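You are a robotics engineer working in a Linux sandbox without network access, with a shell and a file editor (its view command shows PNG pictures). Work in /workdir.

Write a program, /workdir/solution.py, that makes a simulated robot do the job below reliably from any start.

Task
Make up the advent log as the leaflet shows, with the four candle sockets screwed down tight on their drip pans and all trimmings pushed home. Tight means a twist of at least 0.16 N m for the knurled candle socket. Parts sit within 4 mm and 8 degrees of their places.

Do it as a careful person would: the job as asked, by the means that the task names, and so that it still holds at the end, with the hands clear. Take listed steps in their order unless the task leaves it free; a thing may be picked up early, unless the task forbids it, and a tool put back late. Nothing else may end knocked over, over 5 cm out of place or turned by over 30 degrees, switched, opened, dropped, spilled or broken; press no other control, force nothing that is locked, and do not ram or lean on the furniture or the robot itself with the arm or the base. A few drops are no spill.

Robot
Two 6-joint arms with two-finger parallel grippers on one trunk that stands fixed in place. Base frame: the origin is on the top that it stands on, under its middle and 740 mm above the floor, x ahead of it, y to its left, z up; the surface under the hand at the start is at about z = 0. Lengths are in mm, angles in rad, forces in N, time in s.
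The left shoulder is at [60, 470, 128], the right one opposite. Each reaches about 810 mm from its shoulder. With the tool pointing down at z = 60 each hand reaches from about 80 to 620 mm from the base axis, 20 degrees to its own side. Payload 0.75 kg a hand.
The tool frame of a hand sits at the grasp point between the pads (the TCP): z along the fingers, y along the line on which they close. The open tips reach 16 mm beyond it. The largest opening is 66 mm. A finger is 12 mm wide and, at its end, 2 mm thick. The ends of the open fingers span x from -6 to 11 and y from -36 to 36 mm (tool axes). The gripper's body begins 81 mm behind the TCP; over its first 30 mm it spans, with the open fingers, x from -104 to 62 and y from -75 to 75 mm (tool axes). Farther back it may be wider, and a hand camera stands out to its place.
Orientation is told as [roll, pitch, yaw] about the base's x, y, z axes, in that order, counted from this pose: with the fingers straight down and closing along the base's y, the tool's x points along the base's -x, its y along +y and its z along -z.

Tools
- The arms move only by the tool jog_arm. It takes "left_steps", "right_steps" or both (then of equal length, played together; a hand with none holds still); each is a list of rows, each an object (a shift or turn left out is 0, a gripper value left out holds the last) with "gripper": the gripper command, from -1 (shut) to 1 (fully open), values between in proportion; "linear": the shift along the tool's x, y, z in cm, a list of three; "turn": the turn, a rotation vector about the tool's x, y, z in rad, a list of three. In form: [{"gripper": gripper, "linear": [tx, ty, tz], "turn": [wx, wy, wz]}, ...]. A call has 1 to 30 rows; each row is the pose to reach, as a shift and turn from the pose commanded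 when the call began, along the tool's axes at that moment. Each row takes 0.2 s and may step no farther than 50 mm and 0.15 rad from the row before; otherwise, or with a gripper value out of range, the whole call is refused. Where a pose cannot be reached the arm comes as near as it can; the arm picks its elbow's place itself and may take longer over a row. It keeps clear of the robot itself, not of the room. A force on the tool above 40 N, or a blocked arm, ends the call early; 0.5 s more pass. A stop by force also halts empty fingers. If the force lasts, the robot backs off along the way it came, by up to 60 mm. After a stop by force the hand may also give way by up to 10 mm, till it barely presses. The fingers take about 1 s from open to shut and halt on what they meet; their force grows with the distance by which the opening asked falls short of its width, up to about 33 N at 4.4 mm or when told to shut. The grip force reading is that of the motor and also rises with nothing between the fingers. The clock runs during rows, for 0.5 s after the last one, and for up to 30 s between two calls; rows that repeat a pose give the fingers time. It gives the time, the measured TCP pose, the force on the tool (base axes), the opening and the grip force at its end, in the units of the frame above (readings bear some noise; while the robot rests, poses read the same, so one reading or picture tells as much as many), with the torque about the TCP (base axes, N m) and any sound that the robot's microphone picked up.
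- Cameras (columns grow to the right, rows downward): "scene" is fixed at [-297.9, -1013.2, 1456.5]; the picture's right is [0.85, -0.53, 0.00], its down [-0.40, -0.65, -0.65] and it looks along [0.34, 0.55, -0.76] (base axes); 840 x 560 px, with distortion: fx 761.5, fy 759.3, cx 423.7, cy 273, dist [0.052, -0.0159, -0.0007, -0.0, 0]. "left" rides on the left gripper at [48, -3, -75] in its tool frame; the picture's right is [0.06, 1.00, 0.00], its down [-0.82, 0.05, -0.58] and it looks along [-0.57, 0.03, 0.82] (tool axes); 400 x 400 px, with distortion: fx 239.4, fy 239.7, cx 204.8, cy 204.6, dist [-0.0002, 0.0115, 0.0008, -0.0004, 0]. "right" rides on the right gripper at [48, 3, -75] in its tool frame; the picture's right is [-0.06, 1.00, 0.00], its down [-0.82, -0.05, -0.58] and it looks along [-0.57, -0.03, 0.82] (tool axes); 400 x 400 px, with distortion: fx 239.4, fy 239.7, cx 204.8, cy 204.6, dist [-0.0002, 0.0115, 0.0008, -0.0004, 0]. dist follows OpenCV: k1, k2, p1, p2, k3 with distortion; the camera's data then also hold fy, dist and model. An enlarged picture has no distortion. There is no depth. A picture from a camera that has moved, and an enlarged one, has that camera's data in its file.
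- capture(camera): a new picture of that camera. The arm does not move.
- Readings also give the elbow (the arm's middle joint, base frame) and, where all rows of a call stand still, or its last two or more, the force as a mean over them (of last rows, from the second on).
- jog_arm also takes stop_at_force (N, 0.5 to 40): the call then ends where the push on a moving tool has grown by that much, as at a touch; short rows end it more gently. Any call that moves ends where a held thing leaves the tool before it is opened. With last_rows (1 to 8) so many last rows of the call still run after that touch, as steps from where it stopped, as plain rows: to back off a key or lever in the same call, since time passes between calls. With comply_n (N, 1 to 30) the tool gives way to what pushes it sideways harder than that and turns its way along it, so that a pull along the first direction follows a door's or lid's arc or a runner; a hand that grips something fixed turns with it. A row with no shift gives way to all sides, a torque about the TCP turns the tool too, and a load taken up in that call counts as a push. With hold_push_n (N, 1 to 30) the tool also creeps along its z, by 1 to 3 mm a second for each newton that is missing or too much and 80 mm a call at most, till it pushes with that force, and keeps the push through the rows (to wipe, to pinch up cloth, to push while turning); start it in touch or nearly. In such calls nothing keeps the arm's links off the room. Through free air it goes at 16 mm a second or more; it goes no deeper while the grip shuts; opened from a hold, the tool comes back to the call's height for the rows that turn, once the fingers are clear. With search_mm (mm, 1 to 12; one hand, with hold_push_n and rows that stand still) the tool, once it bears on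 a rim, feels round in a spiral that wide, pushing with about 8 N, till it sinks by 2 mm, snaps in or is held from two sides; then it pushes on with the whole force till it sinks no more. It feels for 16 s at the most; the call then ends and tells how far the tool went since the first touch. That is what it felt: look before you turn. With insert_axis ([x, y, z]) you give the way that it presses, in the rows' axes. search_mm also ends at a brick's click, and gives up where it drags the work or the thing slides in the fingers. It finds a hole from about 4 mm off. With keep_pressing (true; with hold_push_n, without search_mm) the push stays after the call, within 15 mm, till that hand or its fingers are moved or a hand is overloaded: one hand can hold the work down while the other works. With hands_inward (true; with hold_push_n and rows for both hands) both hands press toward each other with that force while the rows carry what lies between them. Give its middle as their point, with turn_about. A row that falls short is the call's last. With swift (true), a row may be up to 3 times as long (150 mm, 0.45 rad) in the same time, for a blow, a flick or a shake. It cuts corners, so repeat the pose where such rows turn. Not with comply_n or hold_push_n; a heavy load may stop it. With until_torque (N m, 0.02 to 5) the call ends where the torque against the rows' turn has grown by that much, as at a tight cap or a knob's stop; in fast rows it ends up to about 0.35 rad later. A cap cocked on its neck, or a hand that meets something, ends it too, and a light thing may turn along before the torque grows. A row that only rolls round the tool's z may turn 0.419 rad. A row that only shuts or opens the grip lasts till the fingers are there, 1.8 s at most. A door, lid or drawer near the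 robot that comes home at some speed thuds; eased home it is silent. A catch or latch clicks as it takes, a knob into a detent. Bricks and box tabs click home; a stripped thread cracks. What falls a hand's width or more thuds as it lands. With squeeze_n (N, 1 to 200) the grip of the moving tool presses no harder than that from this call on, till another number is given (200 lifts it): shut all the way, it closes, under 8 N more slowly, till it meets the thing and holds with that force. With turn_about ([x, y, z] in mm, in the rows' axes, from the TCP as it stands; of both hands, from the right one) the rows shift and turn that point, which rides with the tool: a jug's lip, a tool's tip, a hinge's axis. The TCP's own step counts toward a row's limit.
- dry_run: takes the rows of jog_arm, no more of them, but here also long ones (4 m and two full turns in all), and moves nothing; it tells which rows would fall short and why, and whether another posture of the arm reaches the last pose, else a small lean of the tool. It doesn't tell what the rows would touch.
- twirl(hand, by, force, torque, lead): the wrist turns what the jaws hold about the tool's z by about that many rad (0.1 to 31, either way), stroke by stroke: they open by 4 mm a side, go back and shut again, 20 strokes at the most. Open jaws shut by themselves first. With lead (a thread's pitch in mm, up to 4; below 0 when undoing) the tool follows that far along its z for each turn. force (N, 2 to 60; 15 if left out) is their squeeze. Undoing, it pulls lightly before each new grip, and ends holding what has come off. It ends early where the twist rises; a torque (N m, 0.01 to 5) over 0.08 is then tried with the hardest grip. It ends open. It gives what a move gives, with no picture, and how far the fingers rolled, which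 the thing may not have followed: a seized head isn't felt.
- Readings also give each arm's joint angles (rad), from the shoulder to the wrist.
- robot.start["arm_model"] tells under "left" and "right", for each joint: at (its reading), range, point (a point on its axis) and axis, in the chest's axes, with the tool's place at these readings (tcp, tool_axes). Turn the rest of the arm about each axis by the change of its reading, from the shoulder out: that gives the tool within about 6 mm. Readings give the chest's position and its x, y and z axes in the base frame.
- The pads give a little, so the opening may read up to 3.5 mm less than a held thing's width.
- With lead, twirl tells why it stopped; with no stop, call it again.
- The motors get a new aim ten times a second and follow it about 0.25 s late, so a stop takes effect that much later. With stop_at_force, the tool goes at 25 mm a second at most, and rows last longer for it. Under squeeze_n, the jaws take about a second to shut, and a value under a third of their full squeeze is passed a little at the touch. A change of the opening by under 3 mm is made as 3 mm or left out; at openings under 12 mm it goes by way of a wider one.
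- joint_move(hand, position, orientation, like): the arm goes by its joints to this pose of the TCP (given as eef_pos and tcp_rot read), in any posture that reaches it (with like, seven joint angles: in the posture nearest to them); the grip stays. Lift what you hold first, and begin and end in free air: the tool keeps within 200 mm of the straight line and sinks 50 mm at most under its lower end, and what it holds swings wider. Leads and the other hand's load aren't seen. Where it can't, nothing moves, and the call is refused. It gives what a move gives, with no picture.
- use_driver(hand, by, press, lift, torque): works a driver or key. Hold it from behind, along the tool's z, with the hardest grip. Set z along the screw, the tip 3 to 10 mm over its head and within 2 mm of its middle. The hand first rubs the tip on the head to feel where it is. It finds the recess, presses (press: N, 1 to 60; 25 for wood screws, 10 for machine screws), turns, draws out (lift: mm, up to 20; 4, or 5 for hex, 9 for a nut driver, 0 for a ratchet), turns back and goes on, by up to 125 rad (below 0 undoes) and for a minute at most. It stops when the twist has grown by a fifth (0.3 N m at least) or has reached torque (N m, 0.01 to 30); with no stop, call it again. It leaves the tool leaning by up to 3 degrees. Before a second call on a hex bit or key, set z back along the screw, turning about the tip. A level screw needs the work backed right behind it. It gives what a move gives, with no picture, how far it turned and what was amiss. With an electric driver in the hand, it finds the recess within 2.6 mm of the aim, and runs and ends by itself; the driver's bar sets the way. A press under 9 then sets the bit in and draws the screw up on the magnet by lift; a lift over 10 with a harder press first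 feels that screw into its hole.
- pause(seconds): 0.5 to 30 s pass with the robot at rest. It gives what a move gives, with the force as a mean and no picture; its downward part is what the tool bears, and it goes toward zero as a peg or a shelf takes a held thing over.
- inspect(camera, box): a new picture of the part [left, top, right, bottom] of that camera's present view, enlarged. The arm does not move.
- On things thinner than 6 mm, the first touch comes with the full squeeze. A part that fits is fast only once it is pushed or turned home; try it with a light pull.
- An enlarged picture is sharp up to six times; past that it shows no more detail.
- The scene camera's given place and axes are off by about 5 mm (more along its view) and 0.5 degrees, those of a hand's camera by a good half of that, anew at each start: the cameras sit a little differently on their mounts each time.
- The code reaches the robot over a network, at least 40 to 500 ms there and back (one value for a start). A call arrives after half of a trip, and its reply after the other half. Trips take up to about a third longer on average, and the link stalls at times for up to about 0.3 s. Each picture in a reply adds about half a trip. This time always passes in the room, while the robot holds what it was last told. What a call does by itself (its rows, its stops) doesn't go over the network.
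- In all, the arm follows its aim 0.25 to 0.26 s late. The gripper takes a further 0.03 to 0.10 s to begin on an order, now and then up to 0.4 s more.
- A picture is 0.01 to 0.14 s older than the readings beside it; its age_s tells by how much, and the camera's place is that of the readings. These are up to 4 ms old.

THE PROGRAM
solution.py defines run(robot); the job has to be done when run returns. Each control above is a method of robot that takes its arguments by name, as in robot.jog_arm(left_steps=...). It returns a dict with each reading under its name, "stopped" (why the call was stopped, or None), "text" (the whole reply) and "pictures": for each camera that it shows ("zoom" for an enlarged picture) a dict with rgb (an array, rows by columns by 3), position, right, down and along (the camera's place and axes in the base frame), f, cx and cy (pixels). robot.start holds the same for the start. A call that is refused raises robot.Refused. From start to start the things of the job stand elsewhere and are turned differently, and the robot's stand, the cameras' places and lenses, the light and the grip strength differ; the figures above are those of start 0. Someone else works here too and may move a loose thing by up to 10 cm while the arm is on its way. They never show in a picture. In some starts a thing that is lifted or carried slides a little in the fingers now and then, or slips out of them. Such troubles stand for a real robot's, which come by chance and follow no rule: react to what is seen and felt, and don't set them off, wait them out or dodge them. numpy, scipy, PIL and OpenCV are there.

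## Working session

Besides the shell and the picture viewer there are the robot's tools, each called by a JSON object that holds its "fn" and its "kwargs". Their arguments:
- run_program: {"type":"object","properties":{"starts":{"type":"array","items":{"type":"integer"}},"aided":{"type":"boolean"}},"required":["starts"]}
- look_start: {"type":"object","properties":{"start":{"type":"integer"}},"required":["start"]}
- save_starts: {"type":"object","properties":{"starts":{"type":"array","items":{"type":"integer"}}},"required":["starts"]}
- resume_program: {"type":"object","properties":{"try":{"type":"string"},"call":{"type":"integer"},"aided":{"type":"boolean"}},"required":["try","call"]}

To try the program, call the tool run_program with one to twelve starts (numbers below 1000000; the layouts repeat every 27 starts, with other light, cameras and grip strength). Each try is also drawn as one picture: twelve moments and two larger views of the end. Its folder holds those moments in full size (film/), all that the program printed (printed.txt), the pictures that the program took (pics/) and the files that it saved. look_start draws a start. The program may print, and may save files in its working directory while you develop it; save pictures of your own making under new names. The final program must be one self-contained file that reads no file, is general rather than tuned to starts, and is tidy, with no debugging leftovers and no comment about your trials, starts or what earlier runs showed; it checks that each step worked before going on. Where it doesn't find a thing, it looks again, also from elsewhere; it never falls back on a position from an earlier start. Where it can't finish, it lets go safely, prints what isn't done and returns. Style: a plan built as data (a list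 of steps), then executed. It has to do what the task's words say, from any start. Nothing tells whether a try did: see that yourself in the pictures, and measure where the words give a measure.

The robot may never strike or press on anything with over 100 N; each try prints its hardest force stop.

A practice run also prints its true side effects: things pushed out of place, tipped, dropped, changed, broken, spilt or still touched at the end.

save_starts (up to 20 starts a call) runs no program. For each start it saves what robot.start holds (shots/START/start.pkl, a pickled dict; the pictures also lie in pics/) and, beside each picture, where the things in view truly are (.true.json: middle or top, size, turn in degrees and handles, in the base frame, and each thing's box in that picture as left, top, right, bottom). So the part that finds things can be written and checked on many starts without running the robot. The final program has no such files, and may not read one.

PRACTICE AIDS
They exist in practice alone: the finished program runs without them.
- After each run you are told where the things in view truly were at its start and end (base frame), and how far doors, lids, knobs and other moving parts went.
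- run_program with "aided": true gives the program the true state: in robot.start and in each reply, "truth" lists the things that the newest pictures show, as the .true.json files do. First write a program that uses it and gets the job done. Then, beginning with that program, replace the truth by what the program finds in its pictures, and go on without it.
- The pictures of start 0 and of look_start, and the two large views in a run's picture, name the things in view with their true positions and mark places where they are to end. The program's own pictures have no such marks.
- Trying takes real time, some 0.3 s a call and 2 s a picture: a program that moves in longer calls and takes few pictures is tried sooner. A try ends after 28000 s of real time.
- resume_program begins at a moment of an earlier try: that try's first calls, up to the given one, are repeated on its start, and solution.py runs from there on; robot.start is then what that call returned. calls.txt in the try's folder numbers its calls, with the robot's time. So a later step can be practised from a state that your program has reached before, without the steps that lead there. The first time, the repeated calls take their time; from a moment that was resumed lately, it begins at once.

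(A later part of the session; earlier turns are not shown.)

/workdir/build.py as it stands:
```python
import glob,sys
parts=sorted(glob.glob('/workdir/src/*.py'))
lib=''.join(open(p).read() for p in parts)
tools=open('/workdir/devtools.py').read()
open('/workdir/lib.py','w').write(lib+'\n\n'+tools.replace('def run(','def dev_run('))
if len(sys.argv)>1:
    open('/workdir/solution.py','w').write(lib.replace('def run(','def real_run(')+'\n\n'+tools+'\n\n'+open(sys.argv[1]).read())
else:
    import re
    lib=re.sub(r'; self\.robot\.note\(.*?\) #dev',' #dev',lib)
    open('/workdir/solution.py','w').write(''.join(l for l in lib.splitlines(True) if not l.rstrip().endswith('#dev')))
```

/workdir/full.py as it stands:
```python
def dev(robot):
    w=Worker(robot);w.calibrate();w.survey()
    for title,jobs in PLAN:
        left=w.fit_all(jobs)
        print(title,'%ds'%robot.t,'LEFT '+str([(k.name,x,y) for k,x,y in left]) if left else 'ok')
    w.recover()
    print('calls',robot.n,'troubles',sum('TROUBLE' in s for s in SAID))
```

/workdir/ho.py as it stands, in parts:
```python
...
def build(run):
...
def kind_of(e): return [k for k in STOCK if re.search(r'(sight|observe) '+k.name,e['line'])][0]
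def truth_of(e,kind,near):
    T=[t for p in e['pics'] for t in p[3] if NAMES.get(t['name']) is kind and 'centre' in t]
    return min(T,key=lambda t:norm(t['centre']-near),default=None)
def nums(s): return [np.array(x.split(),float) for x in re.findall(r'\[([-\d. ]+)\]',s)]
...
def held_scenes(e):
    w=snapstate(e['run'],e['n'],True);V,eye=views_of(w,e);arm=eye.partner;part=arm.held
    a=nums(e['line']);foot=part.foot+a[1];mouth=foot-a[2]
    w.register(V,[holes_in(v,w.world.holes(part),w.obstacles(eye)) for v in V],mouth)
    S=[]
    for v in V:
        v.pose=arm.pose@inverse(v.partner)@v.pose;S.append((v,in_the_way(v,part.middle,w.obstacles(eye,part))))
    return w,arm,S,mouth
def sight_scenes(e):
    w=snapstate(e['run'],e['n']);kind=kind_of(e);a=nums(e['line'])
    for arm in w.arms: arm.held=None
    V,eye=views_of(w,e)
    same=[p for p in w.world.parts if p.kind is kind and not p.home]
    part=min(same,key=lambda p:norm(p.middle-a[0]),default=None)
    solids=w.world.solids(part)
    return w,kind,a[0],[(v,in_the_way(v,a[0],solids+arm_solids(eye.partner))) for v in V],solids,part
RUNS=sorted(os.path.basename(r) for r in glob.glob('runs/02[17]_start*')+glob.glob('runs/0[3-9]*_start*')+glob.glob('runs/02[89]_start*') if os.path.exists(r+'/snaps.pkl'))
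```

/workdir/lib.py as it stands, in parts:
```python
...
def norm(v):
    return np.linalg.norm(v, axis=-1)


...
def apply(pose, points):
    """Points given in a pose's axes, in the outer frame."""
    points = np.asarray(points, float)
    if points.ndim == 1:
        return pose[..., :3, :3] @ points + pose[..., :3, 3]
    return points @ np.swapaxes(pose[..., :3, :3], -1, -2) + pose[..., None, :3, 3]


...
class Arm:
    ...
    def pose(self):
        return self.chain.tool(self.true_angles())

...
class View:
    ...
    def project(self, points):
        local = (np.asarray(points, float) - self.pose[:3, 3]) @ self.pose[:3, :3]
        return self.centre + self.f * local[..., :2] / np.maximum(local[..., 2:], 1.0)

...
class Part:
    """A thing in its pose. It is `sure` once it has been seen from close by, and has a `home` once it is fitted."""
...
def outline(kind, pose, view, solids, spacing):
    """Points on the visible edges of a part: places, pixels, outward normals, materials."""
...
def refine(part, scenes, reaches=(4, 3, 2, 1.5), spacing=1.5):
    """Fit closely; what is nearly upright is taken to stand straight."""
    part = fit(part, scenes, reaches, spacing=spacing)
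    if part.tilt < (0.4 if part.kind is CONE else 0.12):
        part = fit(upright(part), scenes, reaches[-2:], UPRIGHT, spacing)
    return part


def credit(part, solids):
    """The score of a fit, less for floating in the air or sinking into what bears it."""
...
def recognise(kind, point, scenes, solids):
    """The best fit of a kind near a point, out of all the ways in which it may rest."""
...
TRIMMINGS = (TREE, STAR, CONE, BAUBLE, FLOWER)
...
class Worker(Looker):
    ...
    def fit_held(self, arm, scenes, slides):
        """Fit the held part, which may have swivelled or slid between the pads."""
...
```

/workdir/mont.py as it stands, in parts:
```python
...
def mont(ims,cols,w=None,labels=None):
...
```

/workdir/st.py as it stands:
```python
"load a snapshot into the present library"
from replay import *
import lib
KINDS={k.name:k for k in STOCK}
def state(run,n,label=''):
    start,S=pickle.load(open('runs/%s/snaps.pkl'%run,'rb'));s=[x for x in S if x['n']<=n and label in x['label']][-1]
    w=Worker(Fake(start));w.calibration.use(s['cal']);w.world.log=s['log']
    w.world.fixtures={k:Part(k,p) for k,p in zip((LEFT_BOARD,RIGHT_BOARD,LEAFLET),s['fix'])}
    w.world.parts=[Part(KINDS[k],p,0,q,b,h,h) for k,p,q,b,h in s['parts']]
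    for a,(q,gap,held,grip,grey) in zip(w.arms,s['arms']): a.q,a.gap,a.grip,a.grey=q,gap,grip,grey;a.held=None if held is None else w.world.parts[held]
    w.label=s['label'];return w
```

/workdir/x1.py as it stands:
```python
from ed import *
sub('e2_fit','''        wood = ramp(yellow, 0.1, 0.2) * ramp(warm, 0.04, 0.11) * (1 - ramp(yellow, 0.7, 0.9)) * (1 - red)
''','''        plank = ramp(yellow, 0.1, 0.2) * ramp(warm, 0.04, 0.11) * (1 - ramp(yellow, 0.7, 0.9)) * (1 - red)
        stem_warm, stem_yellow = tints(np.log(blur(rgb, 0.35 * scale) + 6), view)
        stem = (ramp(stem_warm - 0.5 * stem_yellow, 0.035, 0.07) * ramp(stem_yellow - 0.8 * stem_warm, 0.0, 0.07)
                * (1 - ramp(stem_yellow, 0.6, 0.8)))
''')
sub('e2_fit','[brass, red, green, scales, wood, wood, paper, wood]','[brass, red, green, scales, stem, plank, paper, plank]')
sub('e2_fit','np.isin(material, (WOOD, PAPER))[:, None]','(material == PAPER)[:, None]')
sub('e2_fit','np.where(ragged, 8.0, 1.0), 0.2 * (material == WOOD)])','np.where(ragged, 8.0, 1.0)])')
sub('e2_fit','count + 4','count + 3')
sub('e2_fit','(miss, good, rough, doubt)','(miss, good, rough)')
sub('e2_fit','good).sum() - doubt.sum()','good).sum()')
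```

```bash
cd /workdir && sed -i "s/'e2_fit'/'e2_fit.py'/" x1.py && python3 - < x1.py && python3 build.py full.py; cat > ev.py <<'E'
"ev.py observe|sight part total: offline fits against the truth"
from ho import *
what,part,total=sys.argv[1],int(sys.argv[2]),int(sys.argv[3]);out=[]
kinds=[KN[k] for k in sys.argv[4:]] or TRIMMINGS
for run in RUNS[part::total]:
    for e in build(run):
        if e['line'].split()[2]!=what or kind_of(e) not in kinds: continue
        kind=kind_of(e);a=nums(e['line']);old=re.findall(r't(\d+) q(-?[\d.]+)',e['line'])[-1]
        try:
            if what=='observe':
                w,arm,S,mouth=held_scenes(e);prior=Part(kind,arm.held.pose);p=w.fit_held(arm,S,(0,-7,7));om=a[0]
            else:
                w,kind,pt,S,sol,known=sight_scenes(e);om=a[1]
                prior=known if known and norm(known.middle-pt)<2 else None
                tries=[recognise(kind,pt,S,sol)]+([refine(prior,S,(8,6,4,3,2,1.5))] if prior else [])
                p=max(tries,key=lambda p:credit(p,sol))
        except (IndexError,AttributeError) as why: continue
        t=truth_of(e,kind,p.middle)
        out.append(dict(run=run,n=e['n'],kind=kind.name,old=(om,float(old[0]),float(old[1])),pose=p.pose,q=p.quality,score=p.score,truth=t,prior=prior and prior.pose))
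pickle.dump(out,open('ev_%s_%d.pkl'%(what,part),'wb'))
E
export OMP_NUM_THREADS=1 OPENBLAS_NUM_THREADS=1; time (python3 ev.py observe 0 2 & python3 ev.py observe 1 2; wait); python3 er.py observe
```

```text
bauble             n  56 tilt err new [0.7 1.4] 1 old [1.  1.5] 1 d [1.3 2.6] q [0.34 0.39 0.46 0.52 0.55] old q [0.21 0.29 0.39]
pine cone          n 154 tilt err new [2.5 9.8] 13 old [ 3. 11.] 19 d [ 4.3 10.1] q [0.04 0.11 0.22 0.29 0.33] old q [0.06 0.15 0.21]
poinsettia         n  29 tilt err new [1.9 3.6] 0 old [2. 3.] 0 d [2.  3.9] q [0.08 0.09 0.25 0.35 0.37] old q [0.05 0.12 0.2 ]
star               n  63 tilt err new [0.5 0.9] 1 old [1. 1.] 4 d [0.9 1.8] q [0.03 0.29 0.41 0.5  0.52] old q [0.04 0.27 0.39]
tree               n 136 tilt err new [0.7 2.8] 2 old [1. 4.] 4 d [1.9 3.5] q [-0.1   0.2   0.36  0.46  0.58] old q [0.12 0.26 0.37]
021_start0 1064 pine cone true t0 new t11 q0.22 d5 old t11 q0.15
021_start0 1179 pine cone true t1 new t11 q0.11 d5 old t11 q0.04
021_start11 1822 pine cone true t12 new t1 q0.19 d4 old t1 q0.15
021_start2 1188 pine cone true t10 new t4 q0.18 d10 old t5 q0.14
027_start27 794 bauble true t141 new t72 q0.34 d25 old t30 q0.12
027_start32 1264 pine cone true t1 new t25 q0.15 d5 old t26 q0.12
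027_start32 1276 pine cone true t22 new t22 q0.14 d12 old t33 q0.05
027_start37 798 pine cone true t54 new t34 q0.08 d12 old t34 q0.07
027_start44 1358 pine cone true t117 new t26 q0.04 d18 old t17 q0.06
027_start44 1365 pine cone true t104 new t9 q0.05 d23 old t19 q0.04
027_start44 1373 pine cone true t90 new t48 q0.06 d14 old t49 q0.05
027_start44 1385 pine cone true t53 new t3 q0.16 d17 old t2 q0.17
027_start49 2040 pine cone true t6 new t6 q0.23 d11 old t5 q0.14
027_start49 2058 pine cone true t4 new t5 q0.16 d18 old t6 q0.16
027_start49 2072 pine cone true t6 new t4 q0.19 d12 old t4 q0.14
027_start49 2078 pine cone true t5 new t3 q0.25 d10 old t3 q0.16
027_start49 2084 pine cone true t1 new t3 q0.24 d11 old t2 q0.15
027_start49 2095 pine cone true t3 new t4 q0.21 d12 old t5 q0.16
027_start49 2102 pine cone true t2 new t5 q0.24 d17 old t5 q0.14
027_start49 2119 pine cone true t6 new t6 q0.23 d12 old t6 q0.15
027_start49 2129 pine cone true t2 new t6 q0.15 d15 old t5 q0.13
027_start49 2178 pine cone true t27 new t25 q0.10 d11 old t41 q0.06
027_start49 2203 pine cone true t43 new t25 q0.29 d6 old t25 q0.27
027_start49 2214 pine cone true t20 new t8 q0.20 d3 old t4 q0.14
027_start49 2280 pine cone true t12 new t1 q0.24 d6 old t1 q0.18
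027_start49 2303 pine cone true t7 new t3 q0.25 d9 old t3 q0.20
027_start49 2334 pine cone true t12 new t1 q0.24 d5 old t1 q0.16
027_start49 2780 tree true t2 new t32 q0.25 d8 old t31 q0.29
027_start49 3043 tree true t1 new t20 q0.20 d11 old t7 q0.14
027_start51 1542 star true t115 new t42 q0.03 d25 old t42 q0.00 31
real	1m55.569s
user	3m11.521s
sys	0m1.127s
```

```bash
cd /workdir && cat > es.py <<'E'
"es.py run:n ...: show offline fits"
from ho import *
ims=[];lab=[]
for a in sys.argv[1:]:
    run,n=a.split(':');run=run if 'start' in run else '027_start'+run
    e=[e for e in build(run) if e['n']==int(n)][0]
    if 'observe' in e['line']: w,arm,S,pt=held_scenes(e);p=w.fit_held(arm,S,(0,-7,7))
    else: w,kind,pt,S,sol,known=sight_scenes(e);p=recognise(kind,pt,S,sol)
    for v,sol in S:
        im=np.ascontiguousarray(v.rgb[...,::-1]).copy();d=norm(v.pose[:3,3]-p.middle)
        im=(255*(im/255)**0.75).astype('u1');im=cv2.resize(im,None,fx=2,fy=2)
        for u in outline(p.kind,p.pose,v,sol,2.0)[1]: cv2.circle(im,np.round((u+.25)*16).astype(int),9,(0,255,0),-1,cv2.LINE_AA,3)
        c=(2*v.project(apply(p.pose,Z*p.kind.height/2))).astype(int);h=min(399,int(2*58*v.f/d));x,y=np.clip(c,h,800-h)
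        ims.append(np.ascontiguousarray(im[y-h:y+h,x-h:x+h]));lab.append('%s %s t%.0f'%(run[-2:],n,np.degrees(p.tilt)))
cv2.imwrite('v/a.png',mont(ims,6,255,lab))
E
python3 es.py 32:1264 021_start0:1064 021_start0:1179 49:2058 49:2102 49:2780 49:2203 49:2280 021_start11:1822
```

```text
(no output)
```

View /workdir/v/a.png

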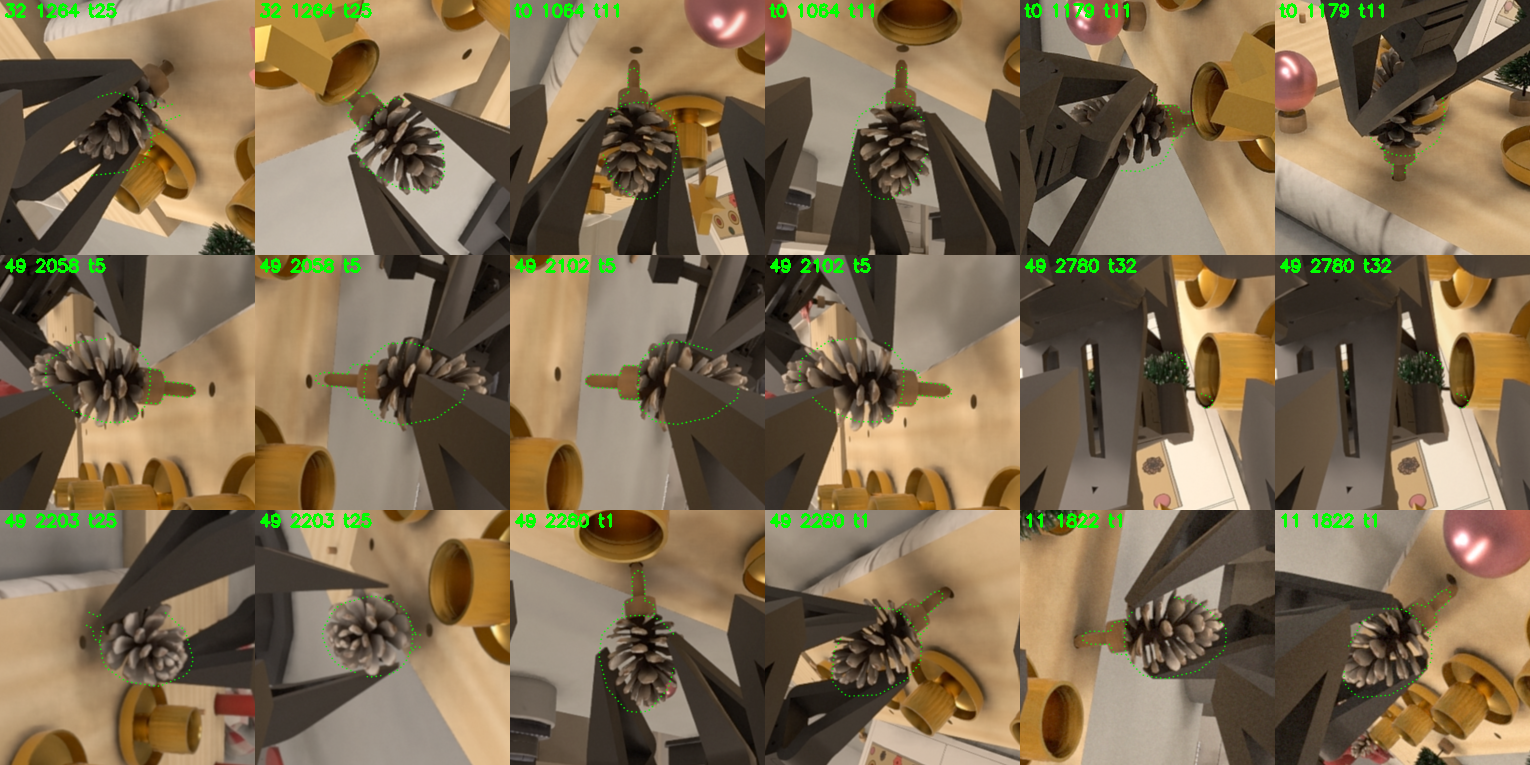

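```bash
cd /workdir && ls && wc -l src/*.py && cat build.py ed.py full.py
```

```text
__pycache__
bak
build.py
cal0.pkl
cal0.py
cal1.py
cal2.pkl
cal2.py
d.pkl
d1.py
devtools.py
ed.py
er.py
es.py
ev.py
ev_observe_0.pkl
ev_observe_1.pkl
fake.py
fing.py
fit0.pkl
fr.py
full.py
ho.py
holes.pkl
k1.py
k2.py
k3.py
k4.py
k5.py
k6.py
k7.py
k8.py
kin.py
lib.py
lib2.py
mont.py
obs.pkl
p1.py
pics
pl.py
pr.py
replay.py
rp.py
runs
self.pkl
sh.py
shots
show.py
show.sh
solution.py
src
st.py
start0
stem.pkl
sv.py
t.py
t10.py
t11.py
t12.py
t2.py
t3.py
t4.py
t5.py
t6.py
t7.py
t8.py
t9.py
tl.sh
tr.py
v
vis0.py
x1.py
x2.py
x2b.py
x3.py
x3b.py
x4.py
xc.py
y1.py
y2.py
y3.py
y4.py
y5.py
   181 src/a_geometry.py
   110 src/b_solids.py
   255 src/c_arm.py
   113 src/d_calib.py
   115 src/e1_parts.py
   185 src/e2_fit.py
   134 src/e3_survey.py
   132 src/f_motion.py
   129 src/g_world.py
   217 src/h_grasp.py
   256 src/i_eyes.py
   333 src/j_work.py
    29 src/k_plan.py
  2189 total
import glob,sys
parts=sorted(glob.glob('/workdir/src/*.py'))
lib=''.join(open(p).read() for p in parts)
tools=open('/workdir/devtools.py').read()
open('/workdir/lib.py','w').write(lib+'\n\n'+tools.replace('def run(','def dev_run('))
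if len(sys.argv)>1:
    open('/workdir/solution.py','w').write(lib.replace('def run(','def real_run(')+'\n\n'+tools+'\n\n'+open(sys.argv[1]).read())
else:
    import re
    lib=re.sub(r'; self\.robot\.note\(.*?\) #dev',' #dev',lib)
    open('/workdir/solution.py','w').write(''.join(l for l in lib.splitlines(True) if not l.rstrip().endswith('#dev')))
def sub(f,a,b):
    f='/workdir/src/'+f;s=open(f).read();assert s.count(a)==1,(f,a,s.count(a));open(f,'w').write(s.replace(a,b))
def swap(f,a,b,new):
    "replace from marker a up to (not including) marker b"
    f='/workdir/src/'+f;s=open(f).read();assert s.count(a)==1,(f,a,s.count(a));i=s.index(a);j=s.index(b,i+1) if b else len(s);open(f,'w').write(s[:i]+new+s[j:])
def dev(robot):
    w=Worker(robot);w.calibrate();w.survey()
    for title,jobs in PLAN:
        left=w.fit_all(jobs)
        print(title,'%ds'%robot.t,'LEFT '+str([(k.name,x,y) for k,x,y in left]) if left else 'ok')
    w.recover()
    print('calls',robot.n,'troubles',sum('TROUBLE' in s for s in SAID))
```

```bash
cd /workdir && cat src/j_work.py src/k_plan.py
```

```text
# ------------------------------------------------------------------ working

HOVER = 9.0
ROUNDS, TRIES, TURNS = 3, 8, 10
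TIGHT = 2.5
LIGHT_SQUEEZE = 10
PUSH = 25
TWIST = 0.28
ASIDE = np.r_[np.zeros((3, 3)), 1.2 * dome([0], 5)[[0, 2, 4, 1, 3]]]
WIGGLE = dome([0], 8)
PADS = frame(position=(FINGER_MIDDLE, 0, 7))


class Worker(Looker):
    """Picks the parts and puts them in their places."""

    def fit_all(self, jobs):
        """Do jobs whose order is free, and come back to those that fail; gives those that are left.

        Parts that lie close beside the log go first, before others stand in their way.
        """
        for _ in range(ROUNDS):
            waiting, jobs = list(jobs), []
            while waiting:
                job = min(waiting, key=lambda job: min(map(self.world.elbow_room, self.world.loose(job[0])), default=np.inf))
                waiting.remove(job)
                if not self.fit_part(*job):
                    jobs.append(job)
        return jobs

    def fit_part(self, kind, x, y):
        """Bring a part of this kind to its place on the log, in as many hops as it takes; tells whether it is there."""
        say('JOB', kind.name, x, y) #dev
        part, failed, fastened = None, [], False
        for _ in range(TRIES):
            try:
                if part not in self.world.parts:
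                    part, failed, fastened = self.choose(kind, self.world.home(kind, x, y)), [], False
                if not self.sight(part):
                    self.search(kind, part.middle)
                    continue
                goal = self.world.home(kind, x, y)
                say(' home?', part.foot + Z * part.bias - goal.point, 'tilt %.1f' % np.degrees(part.tilt)) if fastened else 0 #dev
                if fastened and goal.holds(part, 6.0) and abs(goal.misalignment(part)) < 0.1:
                    part.home = True
                    return True
                if self.world.is_taken(goal, part):
                    return False
                hop, fastened = plan_hop(self.arms, self.world, part, goal, failed), False
                stroke = plan_stroke(self.arms, self.world, part) if not hop or hop.pick.cost > TIGHT else None
                if stroke:
                    say(' hop stroke', stroke.arm.name, stroke.shift) #dev
                    self.push_out(part, stroke)
                elif hop:
                    say(' hop', hop.arm.name, 'pitch %.0f w %.0f cost %.1f+%.1f' % (np.degrees(grasps_of(kind).pitches[hop.grasp]), grasps_of(kind).widths[hop.grasp], hop.pick.cost, hop.place.cost), hop.site.point, hop.site.tilt, 'final' * hop.site.final) #dev
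                    failed.append(hop)
                    self.make_hop(part, hop, goal.holds(part, goal.entry - 3))
                    failed, fastened = [], hop.site.final
                else:
                    say(' NO HOP') #dev
                    part.stuck += 1
                    return False
            except Trouble as why:
                say(' TROUBLE', why) #dev
                self.recover()
        return False

    def push_out(self, part, stroke):
        """Push a part along the table with the shut fingers, to where it can be taken."""
        arm = stroke.arm
        self.robot.tag = 'stroke ' + part.kind.name #dev
        self.park(arm.partner)
        arm.width = arm.fingers(0)
        self.come_to(arm, shifted(stroke.first, Z * 40), stroke.q)
        arm.glide(stroke.first, step=4.0, free=False, stop_at_force=18)
        arm.glide(stroke.last, step=5.0, free=False, stop_at_force=25)
        part.pose = shifted(part.pose, stroke.shift)
        arm.withdraw(Z * 80, Z * 50, Z * 25)
        self.park(arm)
        arm.fingers(OPEN)

    def make_hop(self, part, hop, seated):
        """Take a part to a site and, if that is its last one, fasten it. What is seated already is not lifted."""
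        arm, site = hop.arm, hop.site
        self.grasp(part, hop)
        if not (seated and site.final):
            self.lift(arm)
            self.place(arm, site, hop.place)
        try:
            self.robot.tag = 'place ' + part.kind.name #dev
            if site.final and part.kind is SOCKET:
                self.screw(arm)
            elif site.final and part.kind is not PAN:
                self.push_home(arm, site)
        finally:
            self.let_go(arm, hop.place.opening)
            part.pose = shifted(hop.place.pose, site.point)
        self.park(arm.partner)

    def choose(self, kind, goal):
        if not self.world.loose(kind):
            self.search(kind)
        if not self.world.loose(kind):
            raise Trouble(f"no {kind.name} to be seen")
        return min(self.world.loose(kind), key=lambda part: (
            not goal.holds(part, 30.0), self.world.elbow_room(part), norm(part.middle - goal.point)))

    def grasp(self, part, hop):
        """Look at a part from just before it, and close the fingers on it."""
        arm, kind, grasps = hop.arm, part.kind, grasps_of(part.kind)
        self.robot.tag = 'pick ' + kind.name #dev
        planned = Part(kind, shifted(hop.pick.pose, Z * part.bias))
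        tool, back = planned.pose @ grasps.tools[hop.grasp], frame(position=-Z * BACK_OFF)
        self.park(arm.partner)
        arm.fingers(hop.pick.opening)
        self.come_to(arm, tool @ back, hop.pick.q)
        view = arm.look(planned.middle, 60)
        scene = view, in_the_way(view, planned.middle, self.world.solids(part))
        seen = fit(planned, [scene], (7, 5, 3, 2, 1.5), (5, 5, 1.5, 1e-3, 1e-3, 0.05), 1.5, 0.2)
        shift = seen.middle - planned.middle
        say('  pre', shift, 'q %.2f' % seen.quality, 'bias %.1f' % part.bias); self.robot.note([view], seen) #dev
        if seen.quality < 0.6 * LEAST_QUALITY[kind]:
            raise Trouble(f"the {kind.name} is not where it was")
        tool = seen.pose @ grasps.tools[hop.grasp]
        arm.glide(tool @ frame(position=-Z * 22))
        arm.glide(tool, step=4.0, free=False, stop_at_force=18)
        miss = arm.pose[:3, 3] - tool[:3, 3]
        arm.relax()
        arm.width = width = grasps.widths[hop.grasp]
        soft = kind is FLOWER and grasps.best[hop.grasp]
        gap = arm.fingers(0, LIGHT_SQUEEZE if soft else FULL_SQUEEZE)
        say('  grip miss', miss, 'gap', gap, 'of', width, 'F', arm.force) #dev
        if not (width - 6 if grasps.best[hop.grasp] and not soft else 0.4 * width) < gap < width + 5:
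            raise Trouble(f"the fingers missed the {kind.name}")
        arm.held, arm.grip = part, inverse(arm.pose) @ seen.pose
        arm.grip[1, 3] = inverse(grasps.tools[hop.grasp])[1, 3]

    def lift(self, arm):
        start = arm.pose
        arm.glide(shifted(start, Z * 26), step=4.0, free=False)
        say('  lifted', arm.pose[:3, 3] - start[:3, 3], 'gap', arm.gap, 'F', arm.force) #dev
        arm.glide(shifted(start, Z * 65), free=False)
        self.feel(arm)

    def feel(self, arm):
        """Make sure by the opening that the part is still in the fingers."""
        if arm.gap < 0.3 * arm.width:
            name, arm.held = arm.held.kind.name, None
            raise Trouble(f"the {name} has slipped out of the fingers")

    def observe(self, arm, site):
        """Have the other hand look how the held part stands to the site; gives by how much that is news (mm)."""
        part, world = arm.held, self.world
        self.robot.tag = 'observe ' + part.kind.name #dev
        arm.relax()
        marks = [part.middle] if part.kind is PAN else [site.mouth + Z * 3, site.mouth + Z * 14]
        elevations = (42, 33, 52, 25) if part.kind is PAN else (27, 20, 35, 44, 52)
        views = list(self.look_twice(arm.partner, site.mouth + Z * 20, elevations, 85, marks, [part], 210))
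        pans = [other for other in world.parts if other.kind is PAN and norm(other.foot - site.point) < 25]
        if part.kind is CANDLE and pans:
            marks = [pan_in(view, pans[0], self.obstacles(arm.partner, pans[0])) for view in views]
        else:
            marks = [holes_in(view, world.holes(part), self.obstacles(arm.partner)) for view in views]
        change = self.register(views, marks, site.mouth)
        if site.mouth[2] > LOG_HEIGHT / 2:
            site.point = apply(change, site.point)
        part.pose = arm.pose @ arm.grip
        scenes = []
        for view in views:
            view.pose = arm.pose @ inverse(view.partner) @ view.pose
            scenes.append((view, in_the_way(view, part.middle, self.obstacles(arm.partner, part))))
        self.feel(arm)
        seen = self.fit_held(arm, scenes, (0,) if part.kind is CANDLE and part.foot[2] < site.mouth[2] else (0, -7, 7))
        say('  observe', brief(seen), 'foot change', seen.foot - part.foot, 'axis change %.1f' % np.degrees(angle_between(seen.axis, part.axis)), 'at', seen.foot - site.mouth); self.robot.note(views, seen) #dev
        news = norm(seen.foot - part.foot) + 40 * angle_between(seen.axis, part.axis)
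        arm.grip, part.pose = inverse(arm.pose) @ seen.pose, seen.pose
        return news

    def fit_held(self, arm, scenes, slides):
        """Fit the held part, which may have swivelled or slid between the pads."""
        kind, axes, tries = arm.held.kind, arm.pose[:3, :3], []
        for angle, slide in itertools.product(rad([0, -12, 12, -26, 26, -42, 42]), slides):
            grip = PADS @ frame(turn(Y * angle)) @ inverse(PADS) @ arm.grip @ frame(position=Z * slide)
            part = fit(Part(kind, arm.pose @ grip), scenes, (6, 4, 3, 2), (5, 2, 5, 0.07, 0.15, 0.07), 2.0, 0.5, axes)
            tries.append((part.score - 4 * abs(angle) - 0.15 * abs(slide), part))
        best = max(tries, key=lambda entry: entry[0])[1]
        return fit(best, scenes, (2, 1.5, 1.2, 1.2), (3, 2, 3, 0.04, 0.06, 0.04), 1.0, 0.3, axes)

    def place(self, arm, site, stance):
        def tool(height, aside=0.0):
            """The tool's pose with the part's foot so high over the mouth."""
            return shifted(stance.pose, site.mouth + Z * height + aside) @ inverse(arm.grip)

        self.come_to(arm, tool(HOVER + 5), stance.q)
        self.feel(arm)
        if site.tilt:
            arm.glide(tool(-3), step=2.0, free=False)
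        else:
            self.enter(arm, site, tool)

    def enter(self, arm, site, tool):
        """Line the held part up over the site and lower it until it is seen to have gone in."""
        part = arm.held
        for aside in ASIDE:
            for _ in range(3):
                if self.observe(arm, site) < 8:
                    break
                self.check_room(arm, tool(HOVER))
                arm.glide(tool(HOVER + 10), tool(HOVER))
            self.robot.tag = 'place ' + part.kind.name #dev
            self.check_room(arm, tool(-site.entry))
            for _ in range(5):
                arm.glide(tool(HOVER + 4, aside), tool(3.0, aside), step=3.0)
                say('  over', part.foot - site.mouth - aside) #dev
                if norm((part.foot - site.mouth - aside)[:2]) < (0.8 if site.entry else 3):
                    break
            if not site.entry:
                arm.glide(tool(-3, aside), step=1.5, free=False)
                return
            spiral = [tool(-3 - i / 6, aside + WIGGLE[i % 8] * min(2.5, 1 + i / 4)) for i in range(16)]
            arm.glide(tool(-3, aside), *spiral, tool(-6, aside), step=1.2, free=False)
            say('  probe', aside, part.foot - site.mouth, 'F', arm.force, 'gap', arm.gap) #dev
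            if part.kind is not SOCKET and (part.foot - site.mouth)[2] < -3.5:
                arm.glide(tool(-10, (part.foot - site.mouth) * (1, 1, 0)), step=1.5, free=False)
                say('  deeper', part.foot - site.mouth, 'F', arm.force, 'gap', arm.gap) #dev
            self.feel(arm)
            self.observe(arm, site)
            x, y, z = part.foot - site.mouth
            if math.hypot(x, y) < (6 if part.kind in TRIMMINGS else 3) and z < {PAN: -7, SOCKET: -3}.get(part.kind, -5):
                return
            arm.glide(shifted(arm.pose, Z * (HOVER + 3 - z)), step=3.0, free=False)
        raise Trouble(f"the {part.kind.name} finds no way in")

    def check_room(self, arm, tool):
        q = arm.chain.solve(tool, arm.true_angles())
        if not (arm.chain.within_limits(q, 0.03) and room_for(arm, q, self.world.solids(arm.held))[0] > -4):
            raise Trouble(f"the {arm.held.kind.name} sits too askew in the fingers")

    def push_home(self, arm, site):
        """Push the held part down, harder and harder, until it sinks no more."""
        part, force = arm.held, 8
        if part.kind is FLOWER:
            arm.fingers(0)
        upright = turn(Z * site.misalignment(part)) @ turn_onto(part.axis, Z) @ part.pose[:3, :3]
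        for _ in range(10):
            start = part.foot.copy()
            try:
                arm.press(frame(upright, (*site.point[:2], start[2] - 3)) @ inverse(arm.grip), start, force)
            except Trouble:
                say('  press stopped', extra(arm.reply)) #dev
                if force < PUSH / 2:
                    raise
                return
            sunk = (start - part.foot)[2]
            say('  press', force, part.foot - site.point, 'F', arm.force, 'gap', arm.gap, 'click' * ('click' in arm.reply['text'])) #dev
            if (sunk < 1 and arm.force[2] > PUSH - 3) or norm(arm.force) > 30 or (part.foot - site.point)[2] < -3:
                return
            force += np.clip(PUSH - arm.force[2], -3, 7) * (sunk < 3)

    def screw(self, arm):
        """Run a socket down its thread, stroke by stroke, until it takes the twist."""
        arm.relax()
        self.park(arm.partner)
        low, high, stops = arm.chain.low[5] + 0.3, arm.chain.high[5] - 0.8, 0
        p0 = arm.pose[:3, 3] #dev
        for _ in range(TURNS):
            if not arm.roll_to(high, 0.12, until_torque=0.1):
                twist, stops = self.tighten(arm), stops + 1
                if twist > TWIST - 0.03 * stops:
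                    return
            say('  stroke', 'T %.2f' % arm.twist, arm.pose[:3, 3] - p0, 'gap', arm.gap) #dev
            if stops > 3:
                break
            arm.fingers(arm.width + 10)
            arm.roll_to(low)
            if abs(arm.fingers(0) - arm.width) > 5:
                raise Trouble("the fingers have lost the socket")
        raise Trouble("the socket does not get tight")

    def tighten(self, arm):
        """Turn on in small steps until the twist is reached or the pads roll off; gives the highest twist."""
        start, twists = arm.pose[:3, 3], [0.0, 0.0]
        for _ in range(12):
            arm.roll_to(arm.aim[5] + 0.02)
            twists.append(arm.twist)
            twist = np.convolve(twists, np.ones(3) / 3).max()
            if twist > TWIST or norm(arm.pose[:3, 3] - start) > 2.5:
                break
        say('  tighten', np.array(twists[2:]) * 100, arm.pose[:3, 3] - start, 'gap', arm.gap, 'CRACK' * ('crack' in arm.reply['text'])) #dev
        arm.relax()
        return twist

    def let_go(self, arm, opening):
        arm.relax()
        arm.held = None
        arm.fingers(opening)
        back = -arm.pose[:3, 2] * BACK_OFF
        arm.withdraw(back, (back + Z * BACK_OFF) / 2, Z * BACK_OFF, back / 2, Z * BACK_OFF / 2)

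    def put_down(self, arm):
        """Lay what an arm holds on a free spot of the table, as low as the grip lets it."""
        part, solids = arm.held, self.obstacles(arm)
        arm.withdraw(Z * 40, Z * 20)
        leans = frame(turn(np.outer(rad([0, -20, 20, -35, 35, -50, 50]), Y)) @ DOWN)
        tools = (SPINS[::2, None] @ leans).reshape(-1, 4, 4)
        balls = np.r_[hand_balls(arm.gap + 14), load_of(arm)]
        lowest = (apply(tools, balls[:, :3])[..., 2] - balls[:, 3]).min(1)
        middles = apply(tools @ arm.grip, part.kind.middle)
        spots = np.array([[x, y, 0] for x in (180, 220) for y in range(-160, 201, 40)], float)
        shifts = spots[:, None] - middles * (1, 1, 0) + np.outer(1 - lowest, Z)
        tools = shifted(tools, shifts).reshape(-1, 4, 4)
        index, q = solve_all(arm, tools, 0.2)
        cost = apply(tools[index] @ arm.grip, part.kind.middle)[:, 2] / 10 + awkwardness(q)
        best = first_clear(arm, q, cost, [solid for solid in solids if solid is not TABLE], 25, load=load_of(arm))
        if best is not None:
            self.come_to(arm, shifted(tools[index[best]], Z * 15), q[best])
            arm.glide(shifted(tools[index[best]], -Z * 2), step=3.0, free=False)
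        self.let_go(arm, min(OPEN, arm.gap + 14))

    def recover(self):
        """After a mishap: empty the hands gently and take them out of the way."""
        for arm in sorted(self.arms, key=lambda arm: arm.pose[2, 3] < 200 and arm.gap < OPEN - 3):
            try:
                if arm.held:
                    self.put_down(arm)
                elif arm.pose[2, 3] < 200 and arm.gap < OPEN - 3:
                    self.let_go(arm, min(OPEN, max(arm.gap, arm.width) + 14))
                self.park(arm)
            except Trouble as why:
                say(' RECOVER', why) #dev
                continue


# --------------------------------------------------------------------- plan

BACK_ROW = [(TREE, 50, 100), (STAR, 50, 0), (TREE, 50, -100)]
FRONT_ROW = [(BAUBLE, -50, 178), (CONE, -50, 100), (FLOWER, -50, 0), (CONE, -50, -100), (BAUBLE, -50, -178)]

# The leaflet's steps, each with its jobs: a kind of part and its place on the log.
PLAN = [
    ("lay the drip pans over the studs", [(PAN, x, y) for x, y, _ in STUDS]),
    ("screw the sockets down tight", [(SOCKET, x, y) for x, y, _ in STUDS]),
    ("push the trimmings home", BACK_ROW + FRONT_ROW),
    ("stand the candles in the sockets", [(CANDLE, x, y) for x, y, _ in STUDS]),
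]


def run(robot):
    worker, steps = Worker(robot), list(PLAN)
    try:
        worker.calibrate()
        worker.survey()
        while steps:
            left = worker.fit_all(steps[0][1])
            if left:
                raise Trouble("not in place: " + ", ".join(f"{kind.name} at ({x:.0f}, {y:.0f})" for kind, x, y in left))
            steps.pop(0)
    except Trouble as why:
        print(f"Stopped; {why}. Not done: {'; '.join(title for title, _ in steps)}.")
    worker.recover()
```

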